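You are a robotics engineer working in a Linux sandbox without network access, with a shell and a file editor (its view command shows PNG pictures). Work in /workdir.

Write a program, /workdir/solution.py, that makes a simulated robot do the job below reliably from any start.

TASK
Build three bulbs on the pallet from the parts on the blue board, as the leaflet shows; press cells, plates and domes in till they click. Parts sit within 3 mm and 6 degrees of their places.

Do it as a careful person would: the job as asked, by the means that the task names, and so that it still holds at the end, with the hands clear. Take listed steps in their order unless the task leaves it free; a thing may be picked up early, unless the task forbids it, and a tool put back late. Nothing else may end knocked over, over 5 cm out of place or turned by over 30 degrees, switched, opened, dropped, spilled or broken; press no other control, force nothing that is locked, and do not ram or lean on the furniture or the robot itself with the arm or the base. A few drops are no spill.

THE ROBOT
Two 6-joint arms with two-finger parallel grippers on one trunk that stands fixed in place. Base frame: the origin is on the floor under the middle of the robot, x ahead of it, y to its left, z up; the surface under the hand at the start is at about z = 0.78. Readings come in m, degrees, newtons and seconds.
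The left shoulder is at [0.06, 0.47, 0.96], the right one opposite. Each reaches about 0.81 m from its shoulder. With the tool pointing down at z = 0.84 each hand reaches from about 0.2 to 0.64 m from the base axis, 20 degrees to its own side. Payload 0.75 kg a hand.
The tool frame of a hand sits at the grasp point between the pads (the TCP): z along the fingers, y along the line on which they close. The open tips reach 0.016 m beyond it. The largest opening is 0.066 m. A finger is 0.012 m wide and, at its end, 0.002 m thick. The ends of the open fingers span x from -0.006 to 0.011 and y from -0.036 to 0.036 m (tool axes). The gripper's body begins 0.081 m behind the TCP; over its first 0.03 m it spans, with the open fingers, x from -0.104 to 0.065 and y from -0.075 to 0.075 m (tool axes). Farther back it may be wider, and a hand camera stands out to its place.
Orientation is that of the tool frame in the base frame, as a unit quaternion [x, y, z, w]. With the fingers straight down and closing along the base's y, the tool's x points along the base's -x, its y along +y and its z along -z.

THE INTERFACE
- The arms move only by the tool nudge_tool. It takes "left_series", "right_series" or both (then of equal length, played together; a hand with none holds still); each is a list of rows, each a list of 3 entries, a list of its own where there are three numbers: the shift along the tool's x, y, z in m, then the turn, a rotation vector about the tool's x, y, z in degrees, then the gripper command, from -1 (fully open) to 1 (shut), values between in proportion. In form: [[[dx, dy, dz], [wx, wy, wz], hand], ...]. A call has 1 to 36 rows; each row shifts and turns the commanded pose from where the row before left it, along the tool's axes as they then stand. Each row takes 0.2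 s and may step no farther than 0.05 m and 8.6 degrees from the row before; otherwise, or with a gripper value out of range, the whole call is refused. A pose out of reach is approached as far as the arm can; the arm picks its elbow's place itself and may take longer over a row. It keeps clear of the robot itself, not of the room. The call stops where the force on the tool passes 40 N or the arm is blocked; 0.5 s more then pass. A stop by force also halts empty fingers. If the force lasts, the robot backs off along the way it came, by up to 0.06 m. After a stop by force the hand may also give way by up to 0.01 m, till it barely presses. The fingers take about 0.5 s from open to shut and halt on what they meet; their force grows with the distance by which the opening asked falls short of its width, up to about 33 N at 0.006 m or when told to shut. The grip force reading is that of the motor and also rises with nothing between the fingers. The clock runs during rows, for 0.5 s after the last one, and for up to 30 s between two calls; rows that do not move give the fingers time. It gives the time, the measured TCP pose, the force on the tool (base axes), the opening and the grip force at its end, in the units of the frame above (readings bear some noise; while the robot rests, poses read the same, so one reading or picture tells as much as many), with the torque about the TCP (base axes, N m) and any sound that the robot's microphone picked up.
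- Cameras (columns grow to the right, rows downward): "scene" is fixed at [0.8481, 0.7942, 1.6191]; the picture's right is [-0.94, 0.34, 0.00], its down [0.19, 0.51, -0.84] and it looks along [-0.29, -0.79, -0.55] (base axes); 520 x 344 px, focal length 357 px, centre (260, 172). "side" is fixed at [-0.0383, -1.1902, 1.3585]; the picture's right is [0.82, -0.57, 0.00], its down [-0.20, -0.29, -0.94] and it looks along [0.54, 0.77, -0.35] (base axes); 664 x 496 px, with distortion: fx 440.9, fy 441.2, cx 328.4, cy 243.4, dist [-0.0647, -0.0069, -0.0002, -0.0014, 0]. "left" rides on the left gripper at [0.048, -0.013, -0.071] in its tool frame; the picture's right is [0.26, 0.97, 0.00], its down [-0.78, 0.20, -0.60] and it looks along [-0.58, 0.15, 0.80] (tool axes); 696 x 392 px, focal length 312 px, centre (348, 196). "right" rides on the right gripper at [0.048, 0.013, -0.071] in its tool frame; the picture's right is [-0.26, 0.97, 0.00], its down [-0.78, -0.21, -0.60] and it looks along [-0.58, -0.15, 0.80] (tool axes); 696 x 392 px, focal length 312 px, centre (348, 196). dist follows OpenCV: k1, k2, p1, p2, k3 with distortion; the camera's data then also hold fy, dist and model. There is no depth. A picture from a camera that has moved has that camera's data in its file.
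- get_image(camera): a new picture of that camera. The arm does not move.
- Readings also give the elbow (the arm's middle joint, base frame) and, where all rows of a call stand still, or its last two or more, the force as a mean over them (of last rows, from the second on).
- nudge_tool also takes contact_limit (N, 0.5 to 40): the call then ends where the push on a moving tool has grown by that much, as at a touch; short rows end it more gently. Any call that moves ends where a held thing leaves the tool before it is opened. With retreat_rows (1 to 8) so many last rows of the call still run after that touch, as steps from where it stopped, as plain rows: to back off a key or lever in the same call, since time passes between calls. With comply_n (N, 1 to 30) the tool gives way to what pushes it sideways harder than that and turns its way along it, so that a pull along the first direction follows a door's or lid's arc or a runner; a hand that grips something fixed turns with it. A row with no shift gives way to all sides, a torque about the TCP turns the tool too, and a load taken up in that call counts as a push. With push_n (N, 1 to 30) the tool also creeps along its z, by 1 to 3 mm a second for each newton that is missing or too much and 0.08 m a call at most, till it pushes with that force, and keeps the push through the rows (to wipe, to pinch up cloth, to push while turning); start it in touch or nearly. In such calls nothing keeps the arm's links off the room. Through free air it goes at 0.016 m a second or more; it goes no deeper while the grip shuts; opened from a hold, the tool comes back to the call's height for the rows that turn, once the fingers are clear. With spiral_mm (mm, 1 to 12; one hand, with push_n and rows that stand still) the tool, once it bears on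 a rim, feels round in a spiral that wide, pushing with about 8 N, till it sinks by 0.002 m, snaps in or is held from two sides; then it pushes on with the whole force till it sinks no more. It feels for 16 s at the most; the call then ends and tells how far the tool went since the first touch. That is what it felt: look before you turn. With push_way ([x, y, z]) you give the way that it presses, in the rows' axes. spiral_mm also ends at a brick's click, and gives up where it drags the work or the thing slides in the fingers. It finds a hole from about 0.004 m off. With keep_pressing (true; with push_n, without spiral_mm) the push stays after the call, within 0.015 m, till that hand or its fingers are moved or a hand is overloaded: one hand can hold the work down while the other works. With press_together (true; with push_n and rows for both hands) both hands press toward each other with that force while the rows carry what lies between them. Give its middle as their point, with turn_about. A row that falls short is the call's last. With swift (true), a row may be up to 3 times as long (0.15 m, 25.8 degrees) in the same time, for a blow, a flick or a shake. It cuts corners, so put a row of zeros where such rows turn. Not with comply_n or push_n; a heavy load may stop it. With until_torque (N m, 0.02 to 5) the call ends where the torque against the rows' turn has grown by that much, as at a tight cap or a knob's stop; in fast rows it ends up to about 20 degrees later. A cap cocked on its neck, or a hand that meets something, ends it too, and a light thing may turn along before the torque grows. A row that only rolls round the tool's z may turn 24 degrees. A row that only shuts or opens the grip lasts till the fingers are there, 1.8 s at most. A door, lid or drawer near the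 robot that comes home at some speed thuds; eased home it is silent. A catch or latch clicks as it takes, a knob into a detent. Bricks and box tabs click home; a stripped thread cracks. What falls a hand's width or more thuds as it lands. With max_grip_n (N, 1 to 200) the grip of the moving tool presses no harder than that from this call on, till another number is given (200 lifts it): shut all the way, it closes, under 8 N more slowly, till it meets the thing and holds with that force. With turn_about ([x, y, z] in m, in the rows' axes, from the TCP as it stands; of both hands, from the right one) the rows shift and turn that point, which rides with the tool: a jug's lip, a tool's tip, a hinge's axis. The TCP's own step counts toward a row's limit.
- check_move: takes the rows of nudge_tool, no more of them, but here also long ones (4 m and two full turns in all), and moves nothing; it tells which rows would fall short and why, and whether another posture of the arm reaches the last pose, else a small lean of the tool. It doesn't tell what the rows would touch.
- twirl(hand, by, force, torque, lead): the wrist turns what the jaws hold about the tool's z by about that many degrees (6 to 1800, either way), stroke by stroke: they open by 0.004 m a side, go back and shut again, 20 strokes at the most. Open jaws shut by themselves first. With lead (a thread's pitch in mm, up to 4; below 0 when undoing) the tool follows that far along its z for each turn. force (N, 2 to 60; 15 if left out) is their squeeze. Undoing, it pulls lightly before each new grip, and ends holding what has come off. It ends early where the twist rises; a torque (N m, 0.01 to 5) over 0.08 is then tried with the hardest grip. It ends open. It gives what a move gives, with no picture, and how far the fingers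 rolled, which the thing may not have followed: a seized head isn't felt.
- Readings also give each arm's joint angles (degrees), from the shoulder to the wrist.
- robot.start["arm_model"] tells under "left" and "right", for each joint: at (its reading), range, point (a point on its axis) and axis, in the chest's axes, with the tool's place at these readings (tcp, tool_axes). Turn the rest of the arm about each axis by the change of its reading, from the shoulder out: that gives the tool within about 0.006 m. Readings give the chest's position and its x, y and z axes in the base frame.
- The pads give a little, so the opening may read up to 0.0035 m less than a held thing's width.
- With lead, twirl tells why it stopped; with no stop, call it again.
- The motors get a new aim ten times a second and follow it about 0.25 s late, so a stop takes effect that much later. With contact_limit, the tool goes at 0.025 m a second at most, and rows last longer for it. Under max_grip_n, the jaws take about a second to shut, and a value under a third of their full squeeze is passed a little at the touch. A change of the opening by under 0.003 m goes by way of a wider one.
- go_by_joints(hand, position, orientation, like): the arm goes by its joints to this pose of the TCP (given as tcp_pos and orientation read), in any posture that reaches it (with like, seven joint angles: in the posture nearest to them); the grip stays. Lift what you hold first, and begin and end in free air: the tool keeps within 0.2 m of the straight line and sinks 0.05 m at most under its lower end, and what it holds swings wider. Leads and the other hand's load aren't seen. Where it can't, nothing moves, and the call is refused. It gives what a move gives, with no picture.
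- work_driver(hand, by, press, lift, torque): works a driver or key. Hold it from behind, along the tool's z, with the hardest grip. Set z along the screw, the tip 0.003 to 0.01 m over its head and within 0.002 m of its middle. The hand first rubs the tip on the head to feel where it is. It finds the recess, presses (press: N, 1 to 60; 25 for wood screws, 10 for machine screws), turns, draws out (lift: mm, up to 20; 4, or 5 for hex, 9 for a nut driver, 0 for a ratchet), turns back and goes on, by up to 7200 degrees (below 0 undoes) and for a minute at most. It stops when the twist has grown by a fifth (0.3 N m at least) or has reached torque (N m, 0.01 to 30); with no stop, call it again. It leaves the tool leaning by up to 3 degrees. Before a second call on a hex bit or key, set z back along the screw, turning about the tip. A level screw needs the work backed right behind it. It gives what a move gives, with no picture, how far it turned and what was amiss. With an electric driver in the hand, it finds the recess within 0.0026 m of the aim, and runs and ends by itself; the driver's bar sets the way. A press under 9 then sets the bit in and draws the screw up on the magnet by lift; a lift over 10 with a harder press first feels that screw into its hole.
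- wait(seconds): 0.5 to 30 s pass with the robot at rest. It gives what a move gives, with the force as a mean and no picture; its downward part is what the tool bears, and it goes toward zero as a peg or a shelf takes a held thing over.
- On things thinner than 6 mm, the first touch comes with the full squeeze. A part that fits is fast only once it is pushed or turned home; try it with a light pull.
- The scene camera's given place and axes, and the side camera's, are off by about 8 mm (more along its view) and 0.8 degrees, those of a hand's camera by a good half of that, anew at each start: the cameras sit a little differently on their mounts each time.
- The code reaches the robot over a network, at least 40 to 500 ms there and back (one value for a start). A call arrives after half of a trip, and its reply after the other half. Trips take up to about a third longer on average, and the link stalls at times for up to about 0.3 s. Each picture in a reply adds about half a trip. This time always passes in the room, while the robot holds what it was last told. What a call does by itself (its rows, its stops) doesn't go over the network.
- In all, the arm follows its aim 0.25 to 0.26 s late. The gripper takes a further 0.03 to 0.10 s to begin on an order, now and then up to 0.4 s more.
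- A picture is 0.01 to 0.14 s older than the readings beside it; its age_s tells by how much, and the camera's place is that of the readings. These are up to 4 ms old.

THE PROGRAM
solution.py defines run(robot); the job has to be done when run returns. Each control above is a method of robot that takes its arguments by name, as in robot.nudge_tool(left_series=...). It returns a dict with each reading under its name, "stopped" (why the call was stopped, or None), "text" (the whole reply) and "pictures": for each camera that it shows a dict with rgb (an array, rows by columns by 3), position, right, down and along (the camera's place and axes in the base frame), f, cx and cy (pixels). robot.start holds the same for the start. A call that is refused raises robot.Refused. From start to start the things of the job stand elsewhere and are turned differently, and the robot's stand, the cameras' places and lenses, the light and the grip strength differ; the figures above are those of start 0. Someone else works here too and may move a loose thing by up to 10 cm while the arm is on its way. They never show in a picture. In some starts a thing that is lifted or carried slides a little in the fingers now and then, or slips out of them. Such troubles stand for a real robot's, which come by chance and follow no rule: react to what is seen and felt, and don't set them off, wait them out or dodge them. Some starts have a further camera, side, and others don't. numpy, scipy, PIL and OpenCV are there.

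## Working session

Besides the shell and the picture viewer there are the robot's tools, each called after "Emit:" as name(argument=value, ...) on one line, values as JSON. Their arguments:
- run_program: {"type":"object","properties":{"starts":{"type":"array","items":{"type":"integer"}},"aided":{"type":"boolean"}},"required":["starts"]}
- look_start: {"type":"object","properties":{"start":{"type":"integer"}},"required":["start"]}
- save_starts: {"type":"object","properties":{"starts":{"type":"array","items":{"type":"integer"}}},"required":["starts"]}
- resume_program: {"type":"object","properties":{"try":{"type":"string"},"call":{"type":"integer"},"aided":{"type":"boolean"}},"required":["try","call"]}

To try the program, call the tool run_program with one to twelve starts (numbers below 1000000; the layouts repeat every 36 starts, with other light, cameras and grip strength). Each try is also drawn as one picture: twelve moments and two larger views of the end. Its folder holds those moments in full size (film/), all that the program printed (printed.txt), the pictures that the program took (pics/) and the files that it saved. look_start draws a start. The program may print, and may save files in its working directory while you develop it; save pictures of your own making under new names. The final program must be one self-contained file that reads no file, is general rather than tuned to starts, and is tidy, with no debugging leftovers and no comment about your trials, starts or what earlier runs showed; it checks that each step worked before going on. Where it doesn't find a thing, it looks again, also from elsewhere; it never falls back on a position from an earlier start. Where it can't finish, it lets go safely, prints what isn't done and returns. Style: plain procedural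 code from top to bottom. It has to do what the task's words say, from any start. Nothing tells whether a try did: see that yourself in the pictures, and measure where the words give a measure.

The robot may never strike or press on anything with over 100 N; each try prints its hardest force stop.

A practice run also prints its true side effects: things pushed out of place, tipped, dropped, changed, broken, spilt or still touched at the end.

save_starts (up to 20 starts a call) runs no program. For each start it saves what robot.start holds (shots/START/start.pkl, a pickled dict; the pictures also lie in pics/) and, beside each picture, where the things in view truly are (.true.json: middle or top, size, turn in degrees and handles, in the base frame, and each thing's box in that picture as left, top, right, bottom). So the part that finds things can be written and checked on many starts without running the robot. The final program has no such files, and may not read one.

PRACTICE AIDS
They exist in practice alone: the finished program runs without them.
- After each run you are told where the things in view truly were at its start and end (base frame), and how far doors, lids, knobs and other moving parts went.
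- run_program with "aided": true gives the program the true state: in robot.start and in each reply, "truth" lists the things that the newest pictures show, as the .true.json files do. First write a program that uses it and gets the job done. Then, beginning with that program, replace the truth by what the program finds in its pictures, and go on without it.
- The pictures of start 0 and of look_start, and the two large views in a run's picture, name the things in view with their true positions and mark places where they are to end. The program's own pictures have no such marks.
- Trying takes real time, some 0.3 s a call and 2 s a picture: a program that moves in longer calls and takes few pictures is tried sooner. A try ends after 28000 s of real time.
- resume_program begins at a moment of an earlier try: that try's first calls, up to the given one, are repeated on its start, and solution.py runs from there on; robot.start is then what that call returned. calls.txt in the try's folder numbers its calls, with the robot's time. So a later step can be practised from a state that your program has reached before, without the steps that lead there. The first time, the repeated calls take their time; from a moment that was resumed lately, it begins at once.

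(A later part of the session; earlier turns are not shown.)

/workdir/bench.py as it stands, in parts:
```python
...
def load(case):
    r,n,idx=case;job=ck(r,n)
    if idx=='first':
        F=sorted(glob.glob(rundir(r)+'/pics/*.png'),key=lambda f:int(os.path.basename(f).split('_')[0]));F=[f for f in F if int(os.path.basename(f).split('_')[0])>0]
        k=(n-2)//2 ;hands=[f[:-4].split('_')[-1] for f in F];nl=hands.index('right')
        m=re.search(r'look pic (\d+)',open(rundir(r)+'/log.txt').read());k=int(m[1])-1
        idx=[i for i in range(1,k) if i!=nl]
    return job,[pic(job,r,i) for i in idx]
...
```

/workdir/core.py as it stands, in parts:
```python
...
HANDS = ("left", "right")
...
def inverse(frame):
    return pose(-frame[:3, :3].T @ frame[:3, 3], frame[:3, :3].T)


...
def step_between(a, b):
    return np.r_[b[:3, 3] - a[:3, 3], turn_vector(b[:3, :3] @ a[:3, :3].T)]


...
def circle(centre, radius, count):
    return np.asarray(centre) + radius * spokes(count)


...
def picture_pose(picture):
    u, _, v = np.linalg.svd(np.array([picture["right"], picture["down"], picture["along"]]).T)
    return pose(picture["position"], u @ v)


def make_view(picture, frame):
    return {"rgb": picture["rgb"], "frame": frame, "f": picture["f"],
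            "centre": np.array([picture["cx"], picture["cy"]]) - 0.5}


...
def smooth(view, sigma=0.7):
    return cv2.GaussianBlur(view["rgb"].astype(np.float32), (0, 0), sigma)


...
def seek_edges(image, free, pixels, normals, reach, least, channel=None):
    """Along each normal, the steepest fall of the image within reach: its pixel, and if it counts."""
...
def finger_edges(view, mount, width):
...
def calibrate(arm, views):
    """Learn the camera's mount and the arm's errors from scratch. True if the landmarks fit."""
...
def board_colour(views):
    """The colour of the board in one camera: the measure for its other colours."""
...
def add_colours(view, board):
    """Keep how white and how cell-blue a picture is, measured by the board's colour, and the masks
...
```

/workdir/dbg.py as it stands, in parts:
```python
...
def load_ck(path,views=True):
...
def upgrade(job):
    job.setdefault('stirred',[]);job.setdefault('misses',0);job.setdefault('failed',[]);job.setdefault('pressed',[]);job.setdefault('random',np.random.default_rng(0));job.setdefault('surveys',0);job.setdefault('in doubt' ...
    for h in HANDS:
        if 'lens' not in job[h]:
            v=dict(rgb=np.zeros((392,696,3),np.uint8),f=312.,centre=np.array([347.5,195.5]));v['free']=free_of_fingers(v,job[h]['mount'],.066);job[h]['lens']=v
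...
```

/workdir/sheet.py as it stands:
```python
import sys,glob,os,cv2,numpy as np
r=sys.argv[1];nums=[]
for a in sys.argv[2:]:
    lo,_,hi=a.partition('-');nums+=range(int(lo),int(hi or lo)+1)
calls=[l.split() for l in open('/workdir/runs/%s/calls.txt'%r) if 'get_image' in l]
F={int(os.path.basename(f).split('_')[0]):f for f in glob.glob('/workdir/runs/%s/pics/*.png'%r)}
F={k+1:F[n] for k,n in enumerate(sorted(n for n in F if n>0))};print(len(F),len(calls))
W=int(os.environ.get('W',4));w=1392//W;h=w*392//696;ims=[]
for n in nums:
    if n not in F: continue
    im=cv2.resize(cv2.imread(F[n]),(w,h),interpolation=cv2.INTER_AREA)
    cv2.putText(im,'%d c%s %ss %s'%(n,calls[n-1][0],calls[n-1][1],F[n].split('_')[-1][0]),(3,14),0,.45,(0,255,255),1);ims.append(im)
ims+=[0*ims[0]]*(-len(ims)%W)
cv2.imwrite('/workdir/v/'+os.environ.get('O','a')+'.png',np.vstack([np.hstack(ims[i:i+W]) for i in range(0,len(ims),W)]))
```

View /workdir/v/a.png

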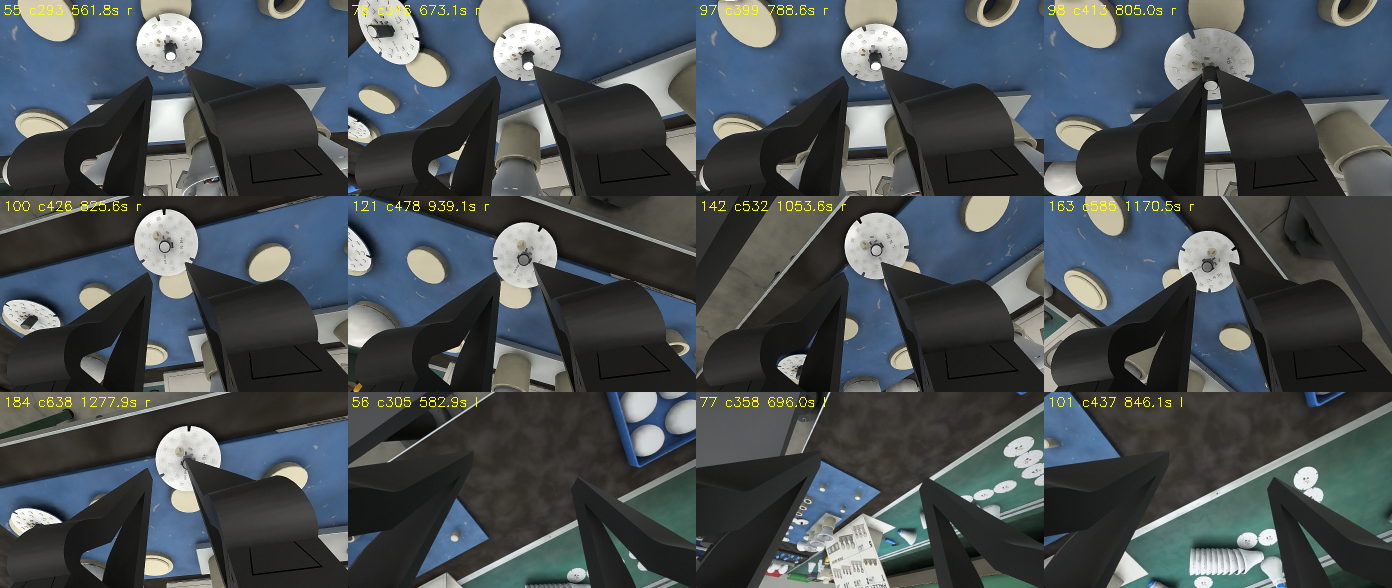

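```bash
cd /workdir; sed -n 95,383p src/1_base.py
```

```text
    return np.asarray(points) @ frame[:3, :3].T + frame[:3, 3]


def shifted(frame, by):
    return pose(by) @ frame


def nudged(frame, step):
    """The pose after a step of six numbers: a shift and a turn about its own origin."""
    return pose(frame[:3, 3] + step[:3], turn(step[3:6]) @ frame[:3, :3])


def step_between(a, b):
    return np.r_[b[:3, 3] - a[:3, 3], turn_vector(b[:3, :3] @ a[:3, :3].T)]


def turned_about(point, vector):
    rotation = turn(vector)
    return pose(point - rotation @ point, rotation)


def pointing(yaw, lean=0.0, roll=0.0):
    """Tool axes: the camera faces towards yaw, and the fingers lean that way from straight down."""
    return turn([0, 0, yaw]) @ turn([0, -lean, 0]) @ turn([roll, 0, 0]) @ np.diag([-1.0, 1.0, -1.0])


def spokes(count):
    angles = np.arange(count) * 2 * np.pi / count
    return np.stack([np.cos(angles), np.sin(angles), 0 * angles], -1)


def circle(centre, radius, count):
    return np.asarray(centre) + radius * spokes(count)


# ---------------------------------------------------------------- the arms

# What the motors' readings miss: six joint offsets, the shoulder's place and tilt, and the
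# tool's place and turn. These are the sizes to be expected of them.
ERROR_SIZES = np.array([3, 1, 1, 2.5, 2.5, 2.5] + [0.04, 0.04, 0.003, 0.4, 0.4]
                       + [0.002] * 3 + [0.4] * 3)


def read_pose(reply, hand):
    return pose(reply[hand + "_tcp_pos"], Rotation.from_quat(reply[hand + "_orientation"]).as_matrix())


def linkage(arm, read):
    """The joints' axes and a point on each, for tool poses as the motors read them."""
    shoulder, along = arm["shoulder"], read[..., :3, 2]
    wrist = read[..., :3, 3] - WRIST_TO_TCP * along
    span = wrist - shoulder
    reach, out = length(span)[..., None], unit(span * [1, 1, 0])
    side = cross(UP, out)
    cosine = (UPPER_ARM ** 2 + reach ** 2 - FOREARM ** 2) / (2 * UPPER_ARM * reach)
    rise = np.arcsin(span[..., 2:] / reach) + np.arccos(np.minimum(cosine, 1.0))
    elbow = shoulder + UPPER_ARM * (np.cos(rise) * out + np.sin(rise) * UP)
    fore = unit(wrist - elbow)
    return [UP, side, side, fore, unit(cross(fore, along)), along], [shoulder, shoulder, elbow] + [wrist] * 3


def true_pose(arm, read, errors=None):
    """Where the tool truly is, in the board's frame, when the motors read this pose."""
    errors = arm["errors"] if errors is None else errors
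    result = arm["base"] @ pose(errors[6:9]) @ turned_about(arm["shoulder"], [*errors[9:11], 0])
    for axis, point, offset in zip(*linkage(arm, read), errors):
        result = result @ turned_about(point, axis * offset)
    return result @ read @ pose(errors[11:14], turn(errors[14:17]))


def pose_to_read(arm, target):
    """The reading at which the tool is truly at the target."""
    read = inverse(arm["base"]) @ target
    for _ in range(4):
        read = read @ inverse(true_pose(arm, read)) @ target
    return read


def wrist_state(arm, read):
    """The wrist's place from the shoulder, and its twist, bend and roll."""
    (_, side, _, fore, bend, along), points = linkage(arm, read)
    angles = angle_about(side, bend, fore), angle_between(fore, along), angle_about(bend, read[..., :3, 1], along)
    return np.concatenate([points[3] - points[0], np.stack(angles, -1)], -1)


def tool_axes(arm, state):
    """The tool's axes, as the motors read them, in a state of the wrist."""
    (_, side, _, fore, _, _), _ = linkage(arm, pose(arm["shoulder"] + state[:3] + WRIST_TO_TCP * UP))
    bend = turn(fore * state[3]) @ side
    along = turn(bend * state[4]) @ fore
    across = turn(along * state[5]) @ bend
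    return np.c_[cross(across, along), across, along]


def posture(arm, tools):
    """The distance from shoulder to wrist and the wrist's three angles, at poses of the tool."""
    state = wrist_state(arm, inverse(arm["base"] @ pose(arm["errors"][6:9])) @ tools)
    return length(state[..., :3]), state[..., 3], state[..., 4], state[..., 5]


def reachable(arm, tools, stretch=0.596):
    reach, twist, bend, roll = posture(arm, tools)
    return (0.16 < reach) & (reach < stretch) & (abs(twist) < 120) & (12 < bend) & (bend < 121) & (abs(roll) < 165)


def within_reach(arm, read, stretch):
    """A reading itself, or else the same drawn in towards the shoulder."""
    span = read[:3, 3] - WRIST_TO_TCP * read[:3, 2] - arm["shoulder"]
    most = np.sqrt(stretch ** 2 - span[2] ** 2)
    return shifted(read, unit(span * [1, 1, 0]) * min(most - np.hypot(*span[:2]), 0))


def outward(arm, place):
    """The direction, as a yaw, in which the arm reaches out to a place."""
    way = np.asarray(place)[:2] - apply(arm["base"], arm["shoulder"])[:2]
    return float(np.degrees(np.arctan2(way[1], way[0])))


def tool_pose(job, hand):
    return true_pose(job[hand], read_pose(job["reply"], hand))


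def opening(job, hand):
    return job["reply"][hand + "_opening"]


def grip_for(width):
    return float(np.clip(1 - 2 * width / FULL_OPENING, -1, 1))


def joint_slopes(arm, read):
    """The tool's shift and turn for a degree of each joint."""
    return np.array([np.r_[np.radians(cross(axis, read[:3, 3] - point)), axis]
                     for axis, point in zip(*linkage(arm, read))]).T


def joint_slopes_at(arm, read, point):
    """The same for a point of the tool."""
    matrix = joint_slopes(arm, read)
    return matrix + np.r_[np.cross(np.radians(matrix[3:].T), read[:3, :3] @ point).T, np.zeros((3, 6))]


def play(arm, read):
    """How far each joint's command may go to either side before friction lets the joint follow."""
    reach = length((read[:3, 3] - WRIST_TO_TCP * read[:3, 2] - arm["shoulder"])[:2])
    return np.array([0.3, 1.5 * reach, 0.33, 0.0, 0.0, 0.1])


def joint_step(arm, start, end):
    matrix = joint_slopes(arm, start) * np.array([200] * 3 + [1] * 3)[:, None]
    wanted = step_between(start, end) * np.array([200] * 3 + [1] * 3)
    return np.linalg.solve(matrix.T @ matrix + 1e-4 * np.eye(6), matrix.T @ wanted)


def command_for(arm, read):
    """The command that holds the tool at a reading: it leads by what weight and friction hold back."""
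    return within_reach(arm, nudged(read, joint_slopes(arm, read) @ (arm["bias"] + arm["slack"])), 0.603)


def listen(job, reply):
    """Keep count of the clicks: a snap is a part going home, a pop is one coming loose again."""
    heard = str(reply.get("heard"))
    job["clicks"] += heard.count("snap") - heard.count("pop")
    return reply


def send(job, hand, rows, **options):
    """Play rows on one hand, and keep track of the pose that it is commanded to. After a stop or
    a row out of reach that pose is no longer the sum of the rows, and is reckoned from the reading."""
    arm = job[hand]
    reply = job["reply"] = listen(job, job["robot"].nudge_tool(**{hand + "_series": rows}, **options))
    for shift, vector, _ in rows:
        arm["aim"] = arm["aim"] @ pose(shift, turn(vector))
    arm["grip"] = rows[-1][2]
    if reply["stopped"] or "out of reach" in reply["text"]:
        arm["aim"] = command_for(arm, read_pose(reply, hand))
    return reply


def row_between(start, end, grip):
    step = step_between(start, end)
    return [(start[:3, :3].T @ step[:3]).tolist(), (start[:3, :3].T @ step[3:]).tolist(), grip]


def line(start, end, pace):
    """Poses along a straight line, the start left out."""
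    step = step_between(start, end)
    count = int(max(length(step[:3]) / pace, length(step[3:]) / min(7.5, 400 * pace))) + 1
    return [nudged(start, step * (k + 1) / count) for k in range(count)]


def still_rows(count, grip):
    return [[[0, 0, 0], [0, 0, 0], grip] for _ in range(count)]


def rows_along(arm, read, path):
    """Rows that take the tool through these readings."""
    rows, aim = [], arm["aim"]
    for place in path:
        limit = play(arm, place)
        arm["slack"] = np.clip(arm["slack"] + [4, 6, 2, 0, 0, 2] * joint_step(arm, read, place), -limit, limit)
        for command in line(aim, command_for(arm, place), 0.048):
            rows.append(row_between(aim, command, arm["grip"]))
            aim = command
        read = place
    return rows


def follow(job, hand, path, free=True):
    """Play a path of readings. False if the arm was stopped. In free air, learn how far the command
    has to lead; what is more than weight can explain is an error in the reckoning of that command."""
    arm = job[hand]
    rows = rows_along(arm, read_pose(job["reply"], hand), path) + still_rows(1, arm["grip"])
    for k in range(0, len(rows), 36):
        if send(job, hand, rows[k:k + 36])["stopped"]:
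            return False
    if free:
        read = read_pose(job["reply"], hand)
        lead = joint_step(arm, read, arm["aim"]) - arm["slack"]
        arm["bias"] = np.clip(lead, -2.5, 2.5)
        arm["aim"] = nudged(arm["aim"], joint_slopes(arm, read) @ (arm["bias"] - lead))
    return True


def move(job, hand, *targets, pace):
    """Go through the poses in straight lines. False if the arm was stopped on the way."""
    path = [read_pose(job["reply"], hand)]
    for target in targets:
        path += line(path[-1], pose_to_read(job[hand], target), pace)
    return follow(job, hand, path[1:])


def miss_at(job, hand, target, point):
    """What a point of the tool still lacks to its place at the target, and what the tool lacks in turn."""
    tool = tool_pose(job, hand)
    return np.r_[apply(target, point) - apply(tool, point), step_between(tool, target)[3:]]


def advance(job, hand, target, point, way, distance, free=True):
    """Go some distance along a way, and meanwhile bring a point of the tool onto the way's line
    through its place at the target. The wrist, which runs freely, does most of that."""
    arm = job[hand]
    read = read_pose(job["reply"], hand)
    to_read = read[:3, :3] @ tool_pose(job, hand)[:3, :3].T
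    miss = miss_at(job, hand, target, point)
    aside = miss[:3] - way * (way @ miss[:3])
    gain = 0.9 if length(aside) > 0.005 else 0.65
    weights = 1 / np.array([0.0001] * 3 + [0.4] * 3)
    matrix = np.r_[joint_slopes_at(arm, read, point) * weights[:, None], np.diag(play(arm, read) / 0.07)]
    wanted = np.r_[gain * np.r_[to_read @ aside, to_read @ miss[3:]] * weights, np.zeros(6)]
    joints = np.linalg.lstsq(matrix, wanted, rcond=None)[0]
    end = shifted(nudged(read, joint_slopes(arm, read) @ joints), to_read @ way * distance)
    return follow(job, hand, line(read, end, max(0.004, abs(distance) / 6)), free)


def settle(job, hand, target, point, way, within, tries, free=True):
    """Bring a point of the tool to its place along a way: within so much aside, and so much along. It
    comes near only once it is in line. False if the arm is stopped, held up or not yet near the place."""
    arm, lag = job[hand], 0.0
    bias, miss = arm["bias"], miss_at(job, hand, target, point)
    for _ in range(tries):
        along = way @ miss[:3]
        aside, there = length(miss[:3] - along * way), abs(along) < within[1]
        if there and aside < within[0] and length(miss[3:]) < 1.8:
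            break
        distance = 0.0 if there else max(np.clip(0.8 * along, -0.012, 0.012), along - 0.018)
        distance = min(distance, max(along - 6 * (aside - 0.002), 0))
        went = advance(job, hand, target, point, way, distance, free)
        miss = miss_at(job, hand, target, point)
        lag = max(lag + min(distance, 0.012) - (along - way @ miss[:3]), 0)
        if not went or lag > 0.008:
            arm["bias"] = bias
            return False
        bias = arm["bias"] if lag < 0.003 else bias
    return length(miss[:3]) < 0.006


def bear_down(job, hand, target, point, force):
    """Press a point of the tool straight down, over its place at the target, with about this force.
    The command leads each joint by as much as the joint gives, so that the tool does not slide off."""
    arm, read = job[hand], read_pose(job["reply"], hand)
    level = pose_to_read(arm, shifted(target, -UP * miss_at(job, hand, target, point)[2]))
    torques = np.degrees(joint_slopes_at(arm, read, point)[:3].T @ (-force * UP))
    deeper = nudged(level, joint_slopes(arm, read) @ np.degrees(torques / JOINT_STIFFNESS))
    return follow(job, hand, [deeper, deeper], free=False)


def set_grip(job, hand, grip, **options):
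    return send(job, hand, still_rows(3, grip), **options)
```

```bash
cd /workdir; for s in 269 267; do awk '/get_image/{n++; if($1-p>3) printf "%d:c%s@%d ", n,$1,$2; p=$1} END{print n}' runs/049_start$s/calls.txt; done
```

```text
27:c65@196 29:c80@226 33:c97@272 35:c107@292 67:c185@541 69:c198@563 94:c258@729 96:c271@762 123:c332@962 125:c343@988 127:c353@1015 129:c369@1051 226
24:c58@142 26:c70@165 30:c84@194 32:c96@217 36:c113@253 38:c128@282 42:c141@306 44:c164@352 45:c172@363 47:c183@381 49:c193@403 51:c214@443 72:c263@544 73:c269@561 94:c318@667 96:c328@684 101:c343@715 103:c364@751 104:c370@759 106:c382@780 107:c389@790 109:c402@811 110:c408@819 112:c420@839 113:c427@849 115:c442@874 116:c449@883 118:c465@909 119:c472@918 120:c478@935 167:c590@1166 218
```

```bash
cd /workdir; O=a W=5 python3 sheet.py 049_start269 26-36 66-72 93-97 122-133; O=b W=5 python3 sheet.py 049_start267 50-52 71-73 93-100 118-124 165-168
```

```text
226 226
218 218
```

View /workdir/v/a.png

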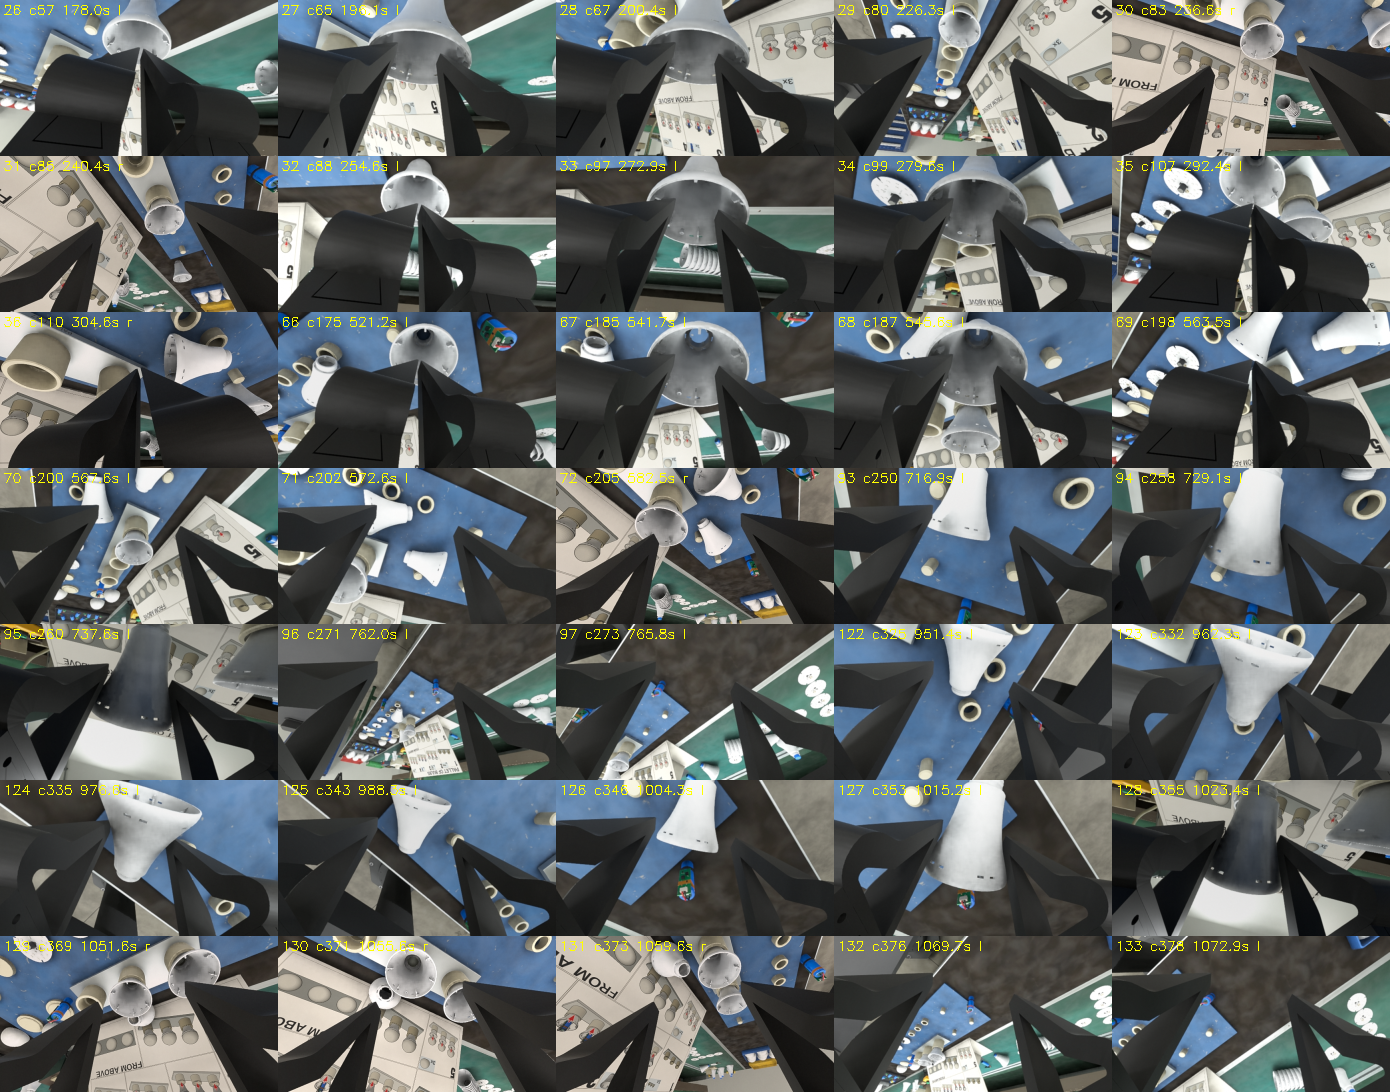

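View /workdir/v/b.png

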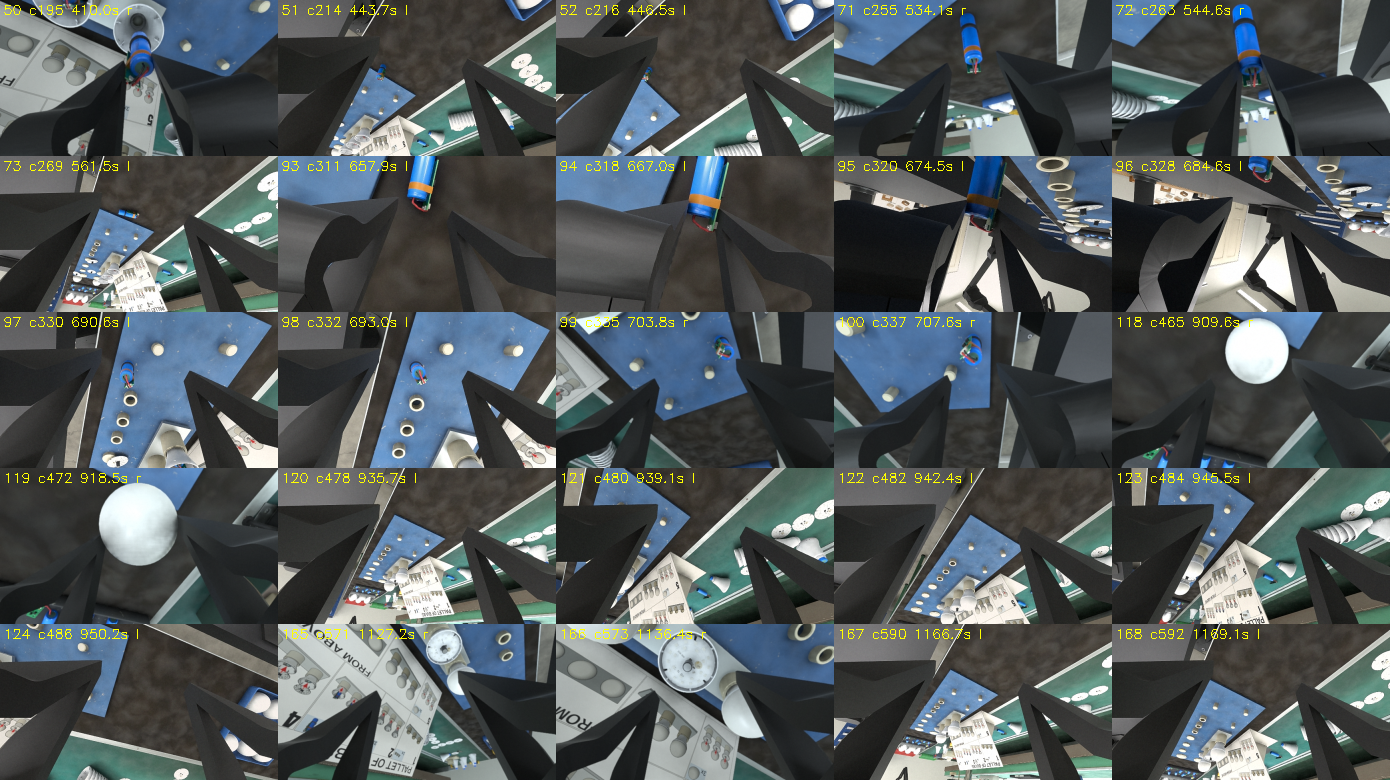

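```bash
cd /workdir; sed -n 1,310p src/2_cam.py; cat runs/049_start270/pics/$(ls runs/049_start270/pics | grep json | sed -n 10p) | tr -d '\n ' | cut -c1-600; echo; cat stub.py
```

```text
# ---------------------------------------------------------------- pictures and edges

NO_EVIDENCE = np.zeros(0), np.zeros(0, bool), np.zeros((0, 6))


def picture_pose(picture):
    u, _, v = np.linalg.svd(np.array([picture["right"], picture["down"], picture["along"]]).T)
    return pose(picture["position"], u @ v)


def make_view(picture, frame):
    return {"rgb": picture["rgb"], "frame": frame, "f": picture["f"],
            "centre": np.array([picture["cx"], picture["cy"]]) - 0.5}


def project(view, points, frame=None):
    frame = view["frame"] if frame is None else frame
    local = (np.asarray(points) - frame[:3, 3]) @ frame[:3, :3]
    pixels = local[..., :2] / np.maximum(local[..., 2:], 1e-3) * view["f"] + view["centre"]
    return np.clip(pixels, -9000, 9000)


def sample(image, pixels):
    """Values of an image at an array of pixels; zero outside it."""
    flat = np.ascontiguousarray(pixels, np.float32).reshape(-1, 2)
    width = 4096 if len(flat) > 4096 else max(len(flat), 1)
    grid = np.resize(flat, (max(-(-len(flat) // width), 1), width, 2))
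    values = cv2.remap(image, grid, None, cv2.INTER_LINEAR).reshape((-1,) + image.shape[2:])
    return values[:len(flat)].reshape(pixels.shape[:-1] + image.shape[2:])


def smooth(view, sigma=0.7):
    return cv2.GaussianBlur(view["rgb"].astype(np.float32), (0, 0), sigma)


def fill_hull(mask, pixels, value=1):
    cv2.fillConvexPoly(mask, cv2.convexHull(np.round(pixels).astype(np.int32)), value)


def free_of_fingers(view, mount, width):
    """The mask of the pixels that the fingers leave free."""
    hidden = np.zeros(view["rgb"].shape[:2], np.uint8)
    for side in (-1, 1):
        for shape in (FINGER_WEDGE, FINGER_ROOT):
            fill_hull(hidden, project(view, (shape + [0, width / 2, 0]) * [1, side, 1], mount))
    hidden[[0, -1]] = hidden[:, [0, -1]] = 1
    return 1 - cv2.dilate(hidden, np.ones((5, 5), np.uint8))


def image_normals(view, points, tangents, outwards, frame=None):
    """Pixels of points on an edge, and there the edge's normal towards its outer side."""
    pixels = project(view, points, frame)
    along = unit(project(view, points + 1e-4 * tangents, frame) - pixels)
    normals = np.stack([-along[:, 1], along[:, 0]], -1)
    facing = ((project(view, points + 1e-4 * outwards, frame) - pixels) * normals).sum(1)
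    return pixels, normals * np.where(facing < 0, -1, 1)[:, None]


def seek_edges(image, free, pixels, normals, reach, least, channel=None):
    """Along each normal, the steepest fall of the image within reach: its pixel, and if it counts."""
    offsets = np.arange(-reach - 1.5, reach + 1.51, 0.5)
    probes = pixels[:, None] + offsets[None, :, None] * normals[:, None]
    index = np.arange(len(pixels))
    profile = sample(image, probes)
    if channel is not None:
        profile = profile[index, :, channel]
    fall = profile[:, :-4] - profile[:, 4:]
    seen = sample(free, probes) > 0
    fall = fall * (seen[:, :-4] & seen[:, 4:])
    best = np.argmax(fall[:, 1:-1], 1) + 1
    before, peak, after = fall[index, best - 1], fall[index, best], fall[index, best + 1]
    found = (peak > least) & (peak >= before) & (peak >= after) & (np.minimum(before, after) > 0)
    offset = offsets[best + 2] + 0.25 * (before - after) / np.minimum(before - 2 * peak + after, -1e-6)
    return pixels + normals * np.where(found, offset, 0)[:, None], found


def slopes(function, sizes):
    """A function's value at zero and its Jacobian there."""
    value = function(np.zeros(len(sizes)))
    steps = np.diag(np.asarray(sizes) * 1e-3)
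    return value, np.array([(function(step) - value) / step.sum() for step in steps]).T


def trust(misses, reach):
    return 1 / (1 + (4 * misses / reach) ** 2) ** 2


def random_search(score, sizes, rounds):
    """The best of ever narrower clouds of guesses."""
    random = np.random.default_rng(0)
    best = np.zeros(len(sizes))
    top = score(best)
    for scale, count in rounds:
        for guess in best + random.normal(size=(count, len(sizes))) * sizes * scale:
            value = score(guess)
            if value > top:
                best, top = guess, value
    return best


# ---------------------------------------------------------------- finding the board

def blueness(view):
    rgb = smooth(view, 1.2)
    return (rgb[..., 2] - rgb[..., 0]) / (rgb[..., 2] + rgb[..., 0] + 20)


def on_board(points, margin=0.0):
    return (abs(points[..., 0]) < BOARD_HALF[0] + margin) & (abs(points[..., 1]) < BOARD_HALF[1] + margin)


def find_board(views):
    """The board's rough pose in the robot's frame: where a blue oblong of its size stands out best."""
    cell = 0.005
    xs, ys = np.arange(-0.1, 1.0, cell), np.arange(-1.0, 1.0, cell)
    grid = np.stack([*np.meshgrid(xs, ys, indexing="ij"), np.full((len(xs), len(ys)), BOARD_Z)], -1)
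    votes, seen = np.zeros(grid.shape[:2], np.float32), np.zeros(grid.shape[:2], np.float32)
    for view in views:
        pixels = project(view, grid)
        free = view.get("free", np.ones(view["rgb"].shape[:2], np.uint8))
        votes += sample(((blueness(view) > 0.15) * free).astype(np.float32), pixels)
        seen += sample(free, pixels)
    blue = np.minimum(1.5 * votes / np.maximum(seen, 1), 1)
    span = np.arange(-92, 93) * cell
    patch = np.stack([*np.meshgrid(span, span, indexing="ij"), np.zeros((len(span),) * 2)], -1)
    best = (-1.0, None)
    for yaw in sorted(np.arange(-20, 21, 2.0), key=abs):
        local = patch @ turn([0, 0, yaw])
        inside = on_board(local) & ~(abs(local[..., :2] - [PALLET_X, 0]) < PALLET_HALF).all(-1)
        around = on_board(local, 0.05) & ~on_board(local)
        kernel = (inside / inside.sum() - around / around.sum()).astype(np.float32)
        match = cv2.filter2D(blue, -1, kernel, borderType=cv2.BORDER_CONSTANT)
        i, j = np.unravel_index(np.argmax(match), match.shape)
        if match[i, j] > best[0] + 0.005:
            best = (match[i, j], pose([xs[i], ys[j], 0], turn([0, 0, yaw])))
    return best[1]


# ---------------------------------------------------------------- calibration

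def finger_edges(view, mount, width):
    points, tangents, outwards = [], [], []
    for side in (-1, 1):
        mirror = np.array([1, side, 1])
        for (start, end), count, out in zip(FINGER_EDGES, (10, 30, 30), ([0, 0, 1], [-1, 0, 0], [1, 1, 1])):
            points.append((np.linspace(start, end, count + 4)[2:-2] + [0, width / 2, 0]) * mirror)
            tangents.append(np.tile((end - start) * mirror, (count, 1)))
            outwards.append(np.tile(out * mirror, (count, 1)))
    points = np.vstack(points)
    return (points,) + image_normals(view, points, unit(np.vstack(tangents)), np.vstack(outwards), mount)


def calibrate_mount(arm, views):
    """Find how the camera sits on the hand, from the outlines of the fingers."""
    sizes = np.array([0.004] * 3 + [0.4] * 3)
    bright = [smooth(view).max(2) for view in views]
    backdrop = np.max([b for b, view in zip(bright, views) if view["width"] > FULL_OPENING - 0.001], 0)
    backdrop = cv2.GaussianBlur(np.clip(backdrop, 50, 130), (0, 0), 2)
    points, _, normals = finger_edges(views[0], arm["read_mount"], FULL_OPENING)

    def contrast(shift):
        pixels = project(views[0], points, shifted(arm["read_mount"], shift))
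        return (sample(backdrop, pixels + 3 * normals) - sample(backdrop, pixels - 3 * normals)).sum()

    error = np.r_[random_search(contrast, sizes[:3], ((1.2, 2500), (0.4, 400), (0.15, 200))), 0, 0, 0]
    whole = np.ones(backdrop.shape, np.uint8)
    for reach in (8, 6, 4, 3, 2, 2):
        mount = nudged(arm["read_mount"], error)
        normal, pull = np.diag(1 / sizes ** 2), -error / sizes ** 2
        for view, image in zip(views, bright):
            spots, pixels, ways = finger_edges(view, mount, view["width"])
            edges, found = seek_edges(-image, whole, pixels, ways, reach, 20)
            misses, jacobian = slopes(
                lambda step: ((project(view, spots, nudged(mount, step)) - edges) * ways).sum(1), sizes)
            weights = found * trust(misses, reach)
            normal += jacobian.T @ (weights[:, None] * jacobian)
            pull -= jacobian.T @ (weights * misses)
        error = error + np.linalg.solve(normal, pull)
    arm["mount"] = nudged(arm["read_mount"], error)


def oblong_edge(centre, half, channel):
    """Landmarks round an oblong: rows of a point, its outward direction and the channel that shows it."""
    rows = []
    for out in spokes(4).round():
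        side = cross(UP, out) * [*half, 0] * 0.95
        shares = np.linspace(-1, 1, int(length(side) / 0.0035))
        rows += [np.r_[centre + out * [*half, 0] + share * side, out, channel] for share in shares]
    return rows


def round_edge(centre, radius, sense):
    return [np.r_[centre + radius * out, sense * out, 1] for out in spokes(int(8 + 800 * radius))]


BOARD_MARKS = np.vstack([oblong_edge(BOARD_Z * UP, BOARD_HALF, 0)]
                        + [round_edge((*xy, top), radius, 1) for xy, radius, top in HOLDERS])
PALLET_MARKS = np.vstack([oblong_edge((PALLET_X, 0, PALLET_Z), PALLET_HALF, 1)]
                         + [round_edge(socket, radius, sense) for socket in SOCKETS
                            for radius, sense in zip(SOCKET_RADII, (1, -1))])


def pallet_marks(pallet):
    return np.c_[apply(pallet, PALLET_MARKS[:, :3]), PALLET_MARKS[:, 3:6] @ pallet[:3, :3].T, PALLET_MARKS[:, 6]]


def camera_pose(arm, view, errors=None):
    return true_pose(arm, view["read"], errors) @ arm["mount"]


def camera_slopes(arm, view):
    """How the camera's pose changes with the arm's errors."""
    frame = camera_pose(arm, view)
    return slopes(lambda step: step_between(frame, camera_pose(arm, view, arm["errors"] + step)), ERROR_SIZES)[1]


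def landmark_image(view, rough):
    """Channel 0 falls outwards at the board's edge, and channel 1 at a fixture's rim."""
    rgb = smooth(view)
    if not rough:
        return np.dstack([rgb[..., 2] - rgb[..., 0], rgb[..., 0]])
    blue = blueness(view) > 0.12
    dark = ~blue & (rgb.max(2) < 120)
    return np.dstack([cv2.GaussianBlur(10.0 * blue - 10.0 * dark, (0, 0), 0.6), 0 * blue]).astype(np.float32)


def landmark_misses(view, marks, reach):
    """For each landmark in a picture: by how many pixels it misses an edge, whether there is one,
    and how the miss grows as the camera shifts and turns."""
    frame, clear = view["frame"], view.get("clear", view["free"])
    pixels, normals = image_normals(view, marks[:, :3], np.cross(UP, marks[:, 3:6]), marks[:, 3:6])
    seen = (sample(clear, pixels) > 0) & ((marks[:, :3] - frame[:3, 3]) @ frame[:3, 2] > 0.03)
    if not seen.any():
        return NO_EVIDENCE
    marks, pixels, normals = marks[seen], pixels[seen], normals[seen]
    image = landmark_image(view, rough=reach > 10)
    edges, found = seek_edges(image, clear, pixels, normals, reach, 12, marks[:, 6].astype(int))
    misses, jacobian = slopes(
        lambda step: ((project(view, marks[:, :3], nudged(frame, step)) - edges) * normals).sum(1),
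        [0.01] * 3 + [1] * 3)
    return misses, found, jacobian


def landmark_evidence(arm, view, marks, reach):
    """What one picture's landmarks say about the arm's errors, as normal equations."""
    view["frame"] = camera_pose(arm, view)
    misses, found, jacobian = landmark_misses(view, marks, reach)
    weights = found * trust(misses, reach) / max(1.0, reach / 6) ** 2
    normal = jacobian.T @ (weights[:, None] * jacobian)
    damping = np.linalg.inv(np.eye(6) + normal @ np.diag([0.0002 ** 2] * 3 + [0.04 ** 2] * 3))
    chain = camera_slopes(arm, view)
    information = chain.T @ damping @ normal @ chain
    pull = information @ arm["errors"] - chain.T @ damping @ jacobian.T @ (weights * misses)
    return information, pull, int((found & (abs(misses) < 0.8)).sum()), len(misses)


def learn_errors(arm, views, marks, reaches):
    """Fold the landmarks of these pictures into the arm's errors. Gives how many fit, of how many."""
    known = arm["information"] @ arm["errors"]
    for reach in reaches:
        information, pull, fitting, seen = [sum(column) for column in
                                            zip(*[landmark_evidence(arm, view, marks, reach) for view in views])]
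        arm["errors"] = np.linalg.solve(arm["information"] + information, known + pull)
    arm["information"] = arm["information"] + information
    for view in views:
        view["frame"] = camera_pose(arm, view)
    return fitting, seen


def allow_drift(arm, shift, yaw):
    """Allow for the board having shifted and turned by about so much."""
    doubt = np.zeros(len(ERROR_SIZES))
    doubt[[0, 6, 7]] = yaw, shift, shift
    arm["information"] = np.linalg.inv(np.linalg.inv(arm["information"]) + np.diag(doubt ** 2))


def snapshot(job, hand):
    arm = job[hand]
    picture = listen(job, job["robot"].get_image(camera=hand))["pictures"][hand]
    view = make_view(picture, None)
    view.update(hand=hand, width=opening(job, hand), tool=tool_pose(job, hand),
                read=picture_pose(picture) @ inverse(arm["read_mount"]))
    view.update(frame=camera_pose(arm, view), free=free_of_fingers(view, arm["mount"], view["width"]))
    return view


def calibrate(arm, views):
    """Learn the camera's mount and the arm's errors from scratch. True if the landmarks fit."""
    calibrate_mount(arm, views)
    for view in views:
        view["free"] = free_of_fingers(view, arm["mount"], view["width"])
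    random = np.random.default_rng(0)
    marks = np.r_[BOARD_MARKS, PALLET_MARKS]
    for attempt in range(12):
        arm.update(information=np.diag(1 / ERROR_SIZES ** 2),
                   errors=0.6 * min(attempt, 1) * random.normal(size=len(ERROR_SIZES)) * ERROR_SIZES)
        fitting, seen = learn_errors(arm, views, marks, (110, 80, 60, 40, 25, 15, 8, 6, 4, 3, 2, 2))
        if fitting > 0.5 * seen:
            return True
    return False


def new_arm(start, hand):
    read, lens = read_pose(start, hand), make_view(start["pictures"][hand], picture_pose(start["pictures"][hand]))
    mount = inverse(read) @ lens["frame"]
    lens["free"] = free_of_fingers(lens, mount, start[hand + "_opening"])
    return {"shoulder": np.array(start["chest position"]) + start["arm_model"][hand]["point"][1],
            "base": np.eye(4), "errors": np.zeros(len(ERROR_SIZES)), "read_mount": mount, "mount": mount,
            "aim": pose(read[:3, 3], pointing(0)), "slack": np.zeros(6), "bias": np.zeros(6), "grip": -1.0,
            "lens": lens, "held": None}
{"position":[0.1376,0.2479,1.1392],"right":[0.8038,0.5933,-0.0439],"down":[0.4505,-0.5588,0.6963],"along":[0.3886,-0.5794,-0.7164],"f":312.2,"cx":348.0,"cy":196.0,"age_s":0.047}

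import sys; sys.path.insert(0,'/workdir')
import dbg
def run(robot): dbg.run(robot)
```

```bash
cd /workdir; cat > /tmp/cal.py <<'EOF'
import sys; sys.path.insert(0,'/workdir')
from off import *
import core,copy
CK={int(x.split('start')[1].split(':')[0])%36:x for x in open('/workdir/v/all.txt').read().split()}
def rebuild(r,lay=None):
    s=int(r.split('start')[1]);a,n=CK[lay or s%36].split(':');job=dbg.load_ck('/workdir/runs/%s/ck_%s.pkl'%(a,n),False);dbg.upgrade(job)
    F=sorted(glob.glob('/workdir/runs/%s/pics/*.png'%r),key=lambda f:int(os.path.basename(f).split('_')[0]));F=[f for f in F if int(os.path.basename(f).split('_')[0])>0][:22]
    allv=[]
    for h in HANDS:
        arm=job[h];arm['mount']=arm['read_mount'];V=[]
        G=[f for f in F if f.endswith(h+'.png')]
        for f in G:
            pic=json.load(open(f[:-4]+'.json'));pic['rgb']=np.array(Image.open(f).convert('RGB'))
            v=make_view(pic,None);v.update(hand=h,width=.033 if f==G[-1] else .066,read=picture_pose(pic)@inverse(arm['read_mount']));V.append(v)
        ok=calibrate(arm,V);arm['board']=board_colour(V)
        for v in V: add_colours(v,arm['board'])
        fit=[];
        for v in V:
            spots,pixels,ways=finger_edges(v,arm['mount'],v['width']);e,found=seek_edges(-smooth(v).max(2),np.ones((392,696),np.uint8),pixels,ways,2,20)
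            fit.append(found*(abs(((pixels-e)*ways).sum(1))<.7))
        fit=np.array(fit);seg=[fit[:,a:b].mean() for a,b in ((0,10),(10,40),(40,70),(70,80),(80,110),(110,140))]
        print(r,h,len(V),ok,'mount',step_between(arm['read_mount'],arm['mount'])*[1000,1000,1000,1,1,1],'fit',np.round(np.array(seg)*100).astype(int),'last',int(100*fit[-1].mean()),'err',arm['errors'][:6],arm['errors'][11:14]*1000,flush=True)
        allv+=V
    return job,allv
def one(r): rebuild(r)
if __name__=='__main__':
    from multiprocessing import Pool
    cv2.setNumThreads(1);Pool(2).map(one,sys.argv[1:])
EOF
python3 /tmp/cal.py 049_start270 049_start269 049_start267 049_start273 049_start265 049_start272
```

```text
049_start269 left 9 True mount [-2.1  0.5 -6.4 -0.2  0.2 -0.1] fit [71 92 79 63 69 52] last 79 err [ 2.1 -0.6 -0.3 -0.5  1.6 -2.4] [-1.1 -0.1  1.8]
049_start270 left 9 True mount [ 2.7 -3.1 -0.1  0.2  0.1 -0.2] fit [78 59 91 74 84 69] last 76 err [-0.4 -0.2 -0.4  0.8 -1.8 -2.0] [-0.1  1.5  3.4]
049_start270 right 13 True mount [  6.3   4.5 -10.2  -0.1   0.1   0.4] fit [45 60 44 46 53 67] last 40 err [ 1.3 -0.3  0.4 -4.2  2.1  0.1] [ 4.1  2.6 -3.8]
049_start269 right 13 True mount [ 1.8 -1.2  2.1  0.3 -0.1 -0.3] fit [74 71 53 92 87 80] last 90 err [1.4 0.6 0.2 2.2 0.9 1.3] [-0.6 -0.4  0.7]
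049_start267 left 8 True mount [-5.8 -4.2  0.7 -0.6  0.6 -0.0] fit [72 75 69 41 82 72] last 85 err [ 1.4 -0.4  0.3  1.3  2.5 -1.1] [-1.5 -0.0  2.2]
049_start273 left 11 True mount [-0.8 -2.9 -0.1  0.1 -0.4  0.3] fit [98 78 77 41 63 53] last 47 err [-9.6  0.2  0.4 -1.4  1.1 -0.9] [-1.7 -0.2  1.4]
049_start267 right 14 True mount [ 5.1  0.1 -2.5  0.2  0.2 -0.0] fit [56 70 53 66 63 74] last 90 err [ 2.3 -0.1  0.1 -0.8 -0.2  1.9] [-1.6  0.4  0.9]
049_start273 right 11 True mount [-0.8  2.2  0.1 -0.2 -0.2  0.1] fit [48 56 35 40 61 79] last 46 err [-8.9 -0.3 -0.1 -3.1  2.4  2.6] [-2.4 -0.4  1.3]
049_start265 left 9 True mount [ 4.3 -3.0 -3.4 -0.5  0.5  0.7] fit [82 76 83 59 73 67] last 73 err [ 0.2 -0.4 -0.4 -0.7 -0.4  0.6] [-1.4  0.6  1.5]
049_start272 left 9 True mount [ 2.8 -5.1 -2.2  0.3  0.2  0.1] fit [82 72 87 54 65 58] last 37 err [-0.5 -0.1  0.4  1.2 -1.1 -1.3] [-1.4  1.0  1.4]
049_start265 right 13 True mount [-0.9 -1.1 -1.5  0.1  0.4  0.2] fit [58 65 51 54 65 54] last 77 err [ 1.1  0.1  0.0 -3.4 -1.8 -4.9] [-1.2  0.5  0.9]
049_start272 right 13 True mount [-2.7 -0.7  1.5  0.3 -0.4  0.2] fit [59 66 53 76 70 81] last 92 err [ 0.6 -0.2  0.2 -2.2  1.3 -0.3] [-1.9 -0.2  1.1]
```

```bash
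cd /workdir; cat > /tmp/d.py <<'EOF'
import sys; sys.path.insert(0,'/tmp')
from cal import *
ims=[]
for r,h in (('049_start270','right'),('049_start269','left')):
    job,V=rebuild(r);arm=job[h];V=[v for v in V if v['hand']==h]
    back=np.max([v['rgb'] for v in V[:-1]],0)
    row=[]
    for im,v in ((back,V[0]),(V[-1]['rgb'],V[-1])):
        im=cv2.resize(np.clip(im*1.6,0,255).astype(np.uint8),None,fx=2,fy=2,interpolation=cv2.INTER_CUBIC)
        for u in finger_edges(v,arm['mount'],v['width'])[1]: cv2.circle(im,tuple(int(round(a*2+.5)) for a in u),1,(255,0,0),-1)
        row.append(im[200:,:])
    ims.append(np.vstack(row))
cv2.imwrite('/workdir/v/a.png',ims[0][...,::-1]);cv2.imwrite('/workdir/v/b.png',ims[1][...,::-1])
EOF
python3 /tmp/d.py
```

```text
049_start270 left 9 True mount [ 2.7 -3.1 -0.1  0.2  0.1 -0.2] fit [78 59 91 74 84 69] last 76 err [-0.4 -0.2 -0.4  0.8 -1.8 -2.0] [-0.1  1.5  3.4]
049_start270 right 13 True mount [  6.3   4.5 -10.2  -0.1   0.1   0.4] fit [45 60 44 46 53 67] last 40 err [ 1.3 -0.3  0.4 -4.2  2.1  0.1] [ 4.1  2.6 -3.8]
049_start269 left 9 True mount [-2.1  0.5 -6.4 -0.2  0.2 -0.1] fit [71 92 79 63 69 52] last 79 err [ 2.1 -0.6 -0.3 -0.5  1.6 -2.4] [-1.1 -0.1  1.8]
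049_start269 right 13 True mount [ 1.8 -1.2  2.1  0.3 -0.1 -0.3] fit [74 71 53 92 87 80] last 90 err [1.4 0.6 0.2 2.2 0.9 1.3] [-0.6 -0.4  0.7]
```

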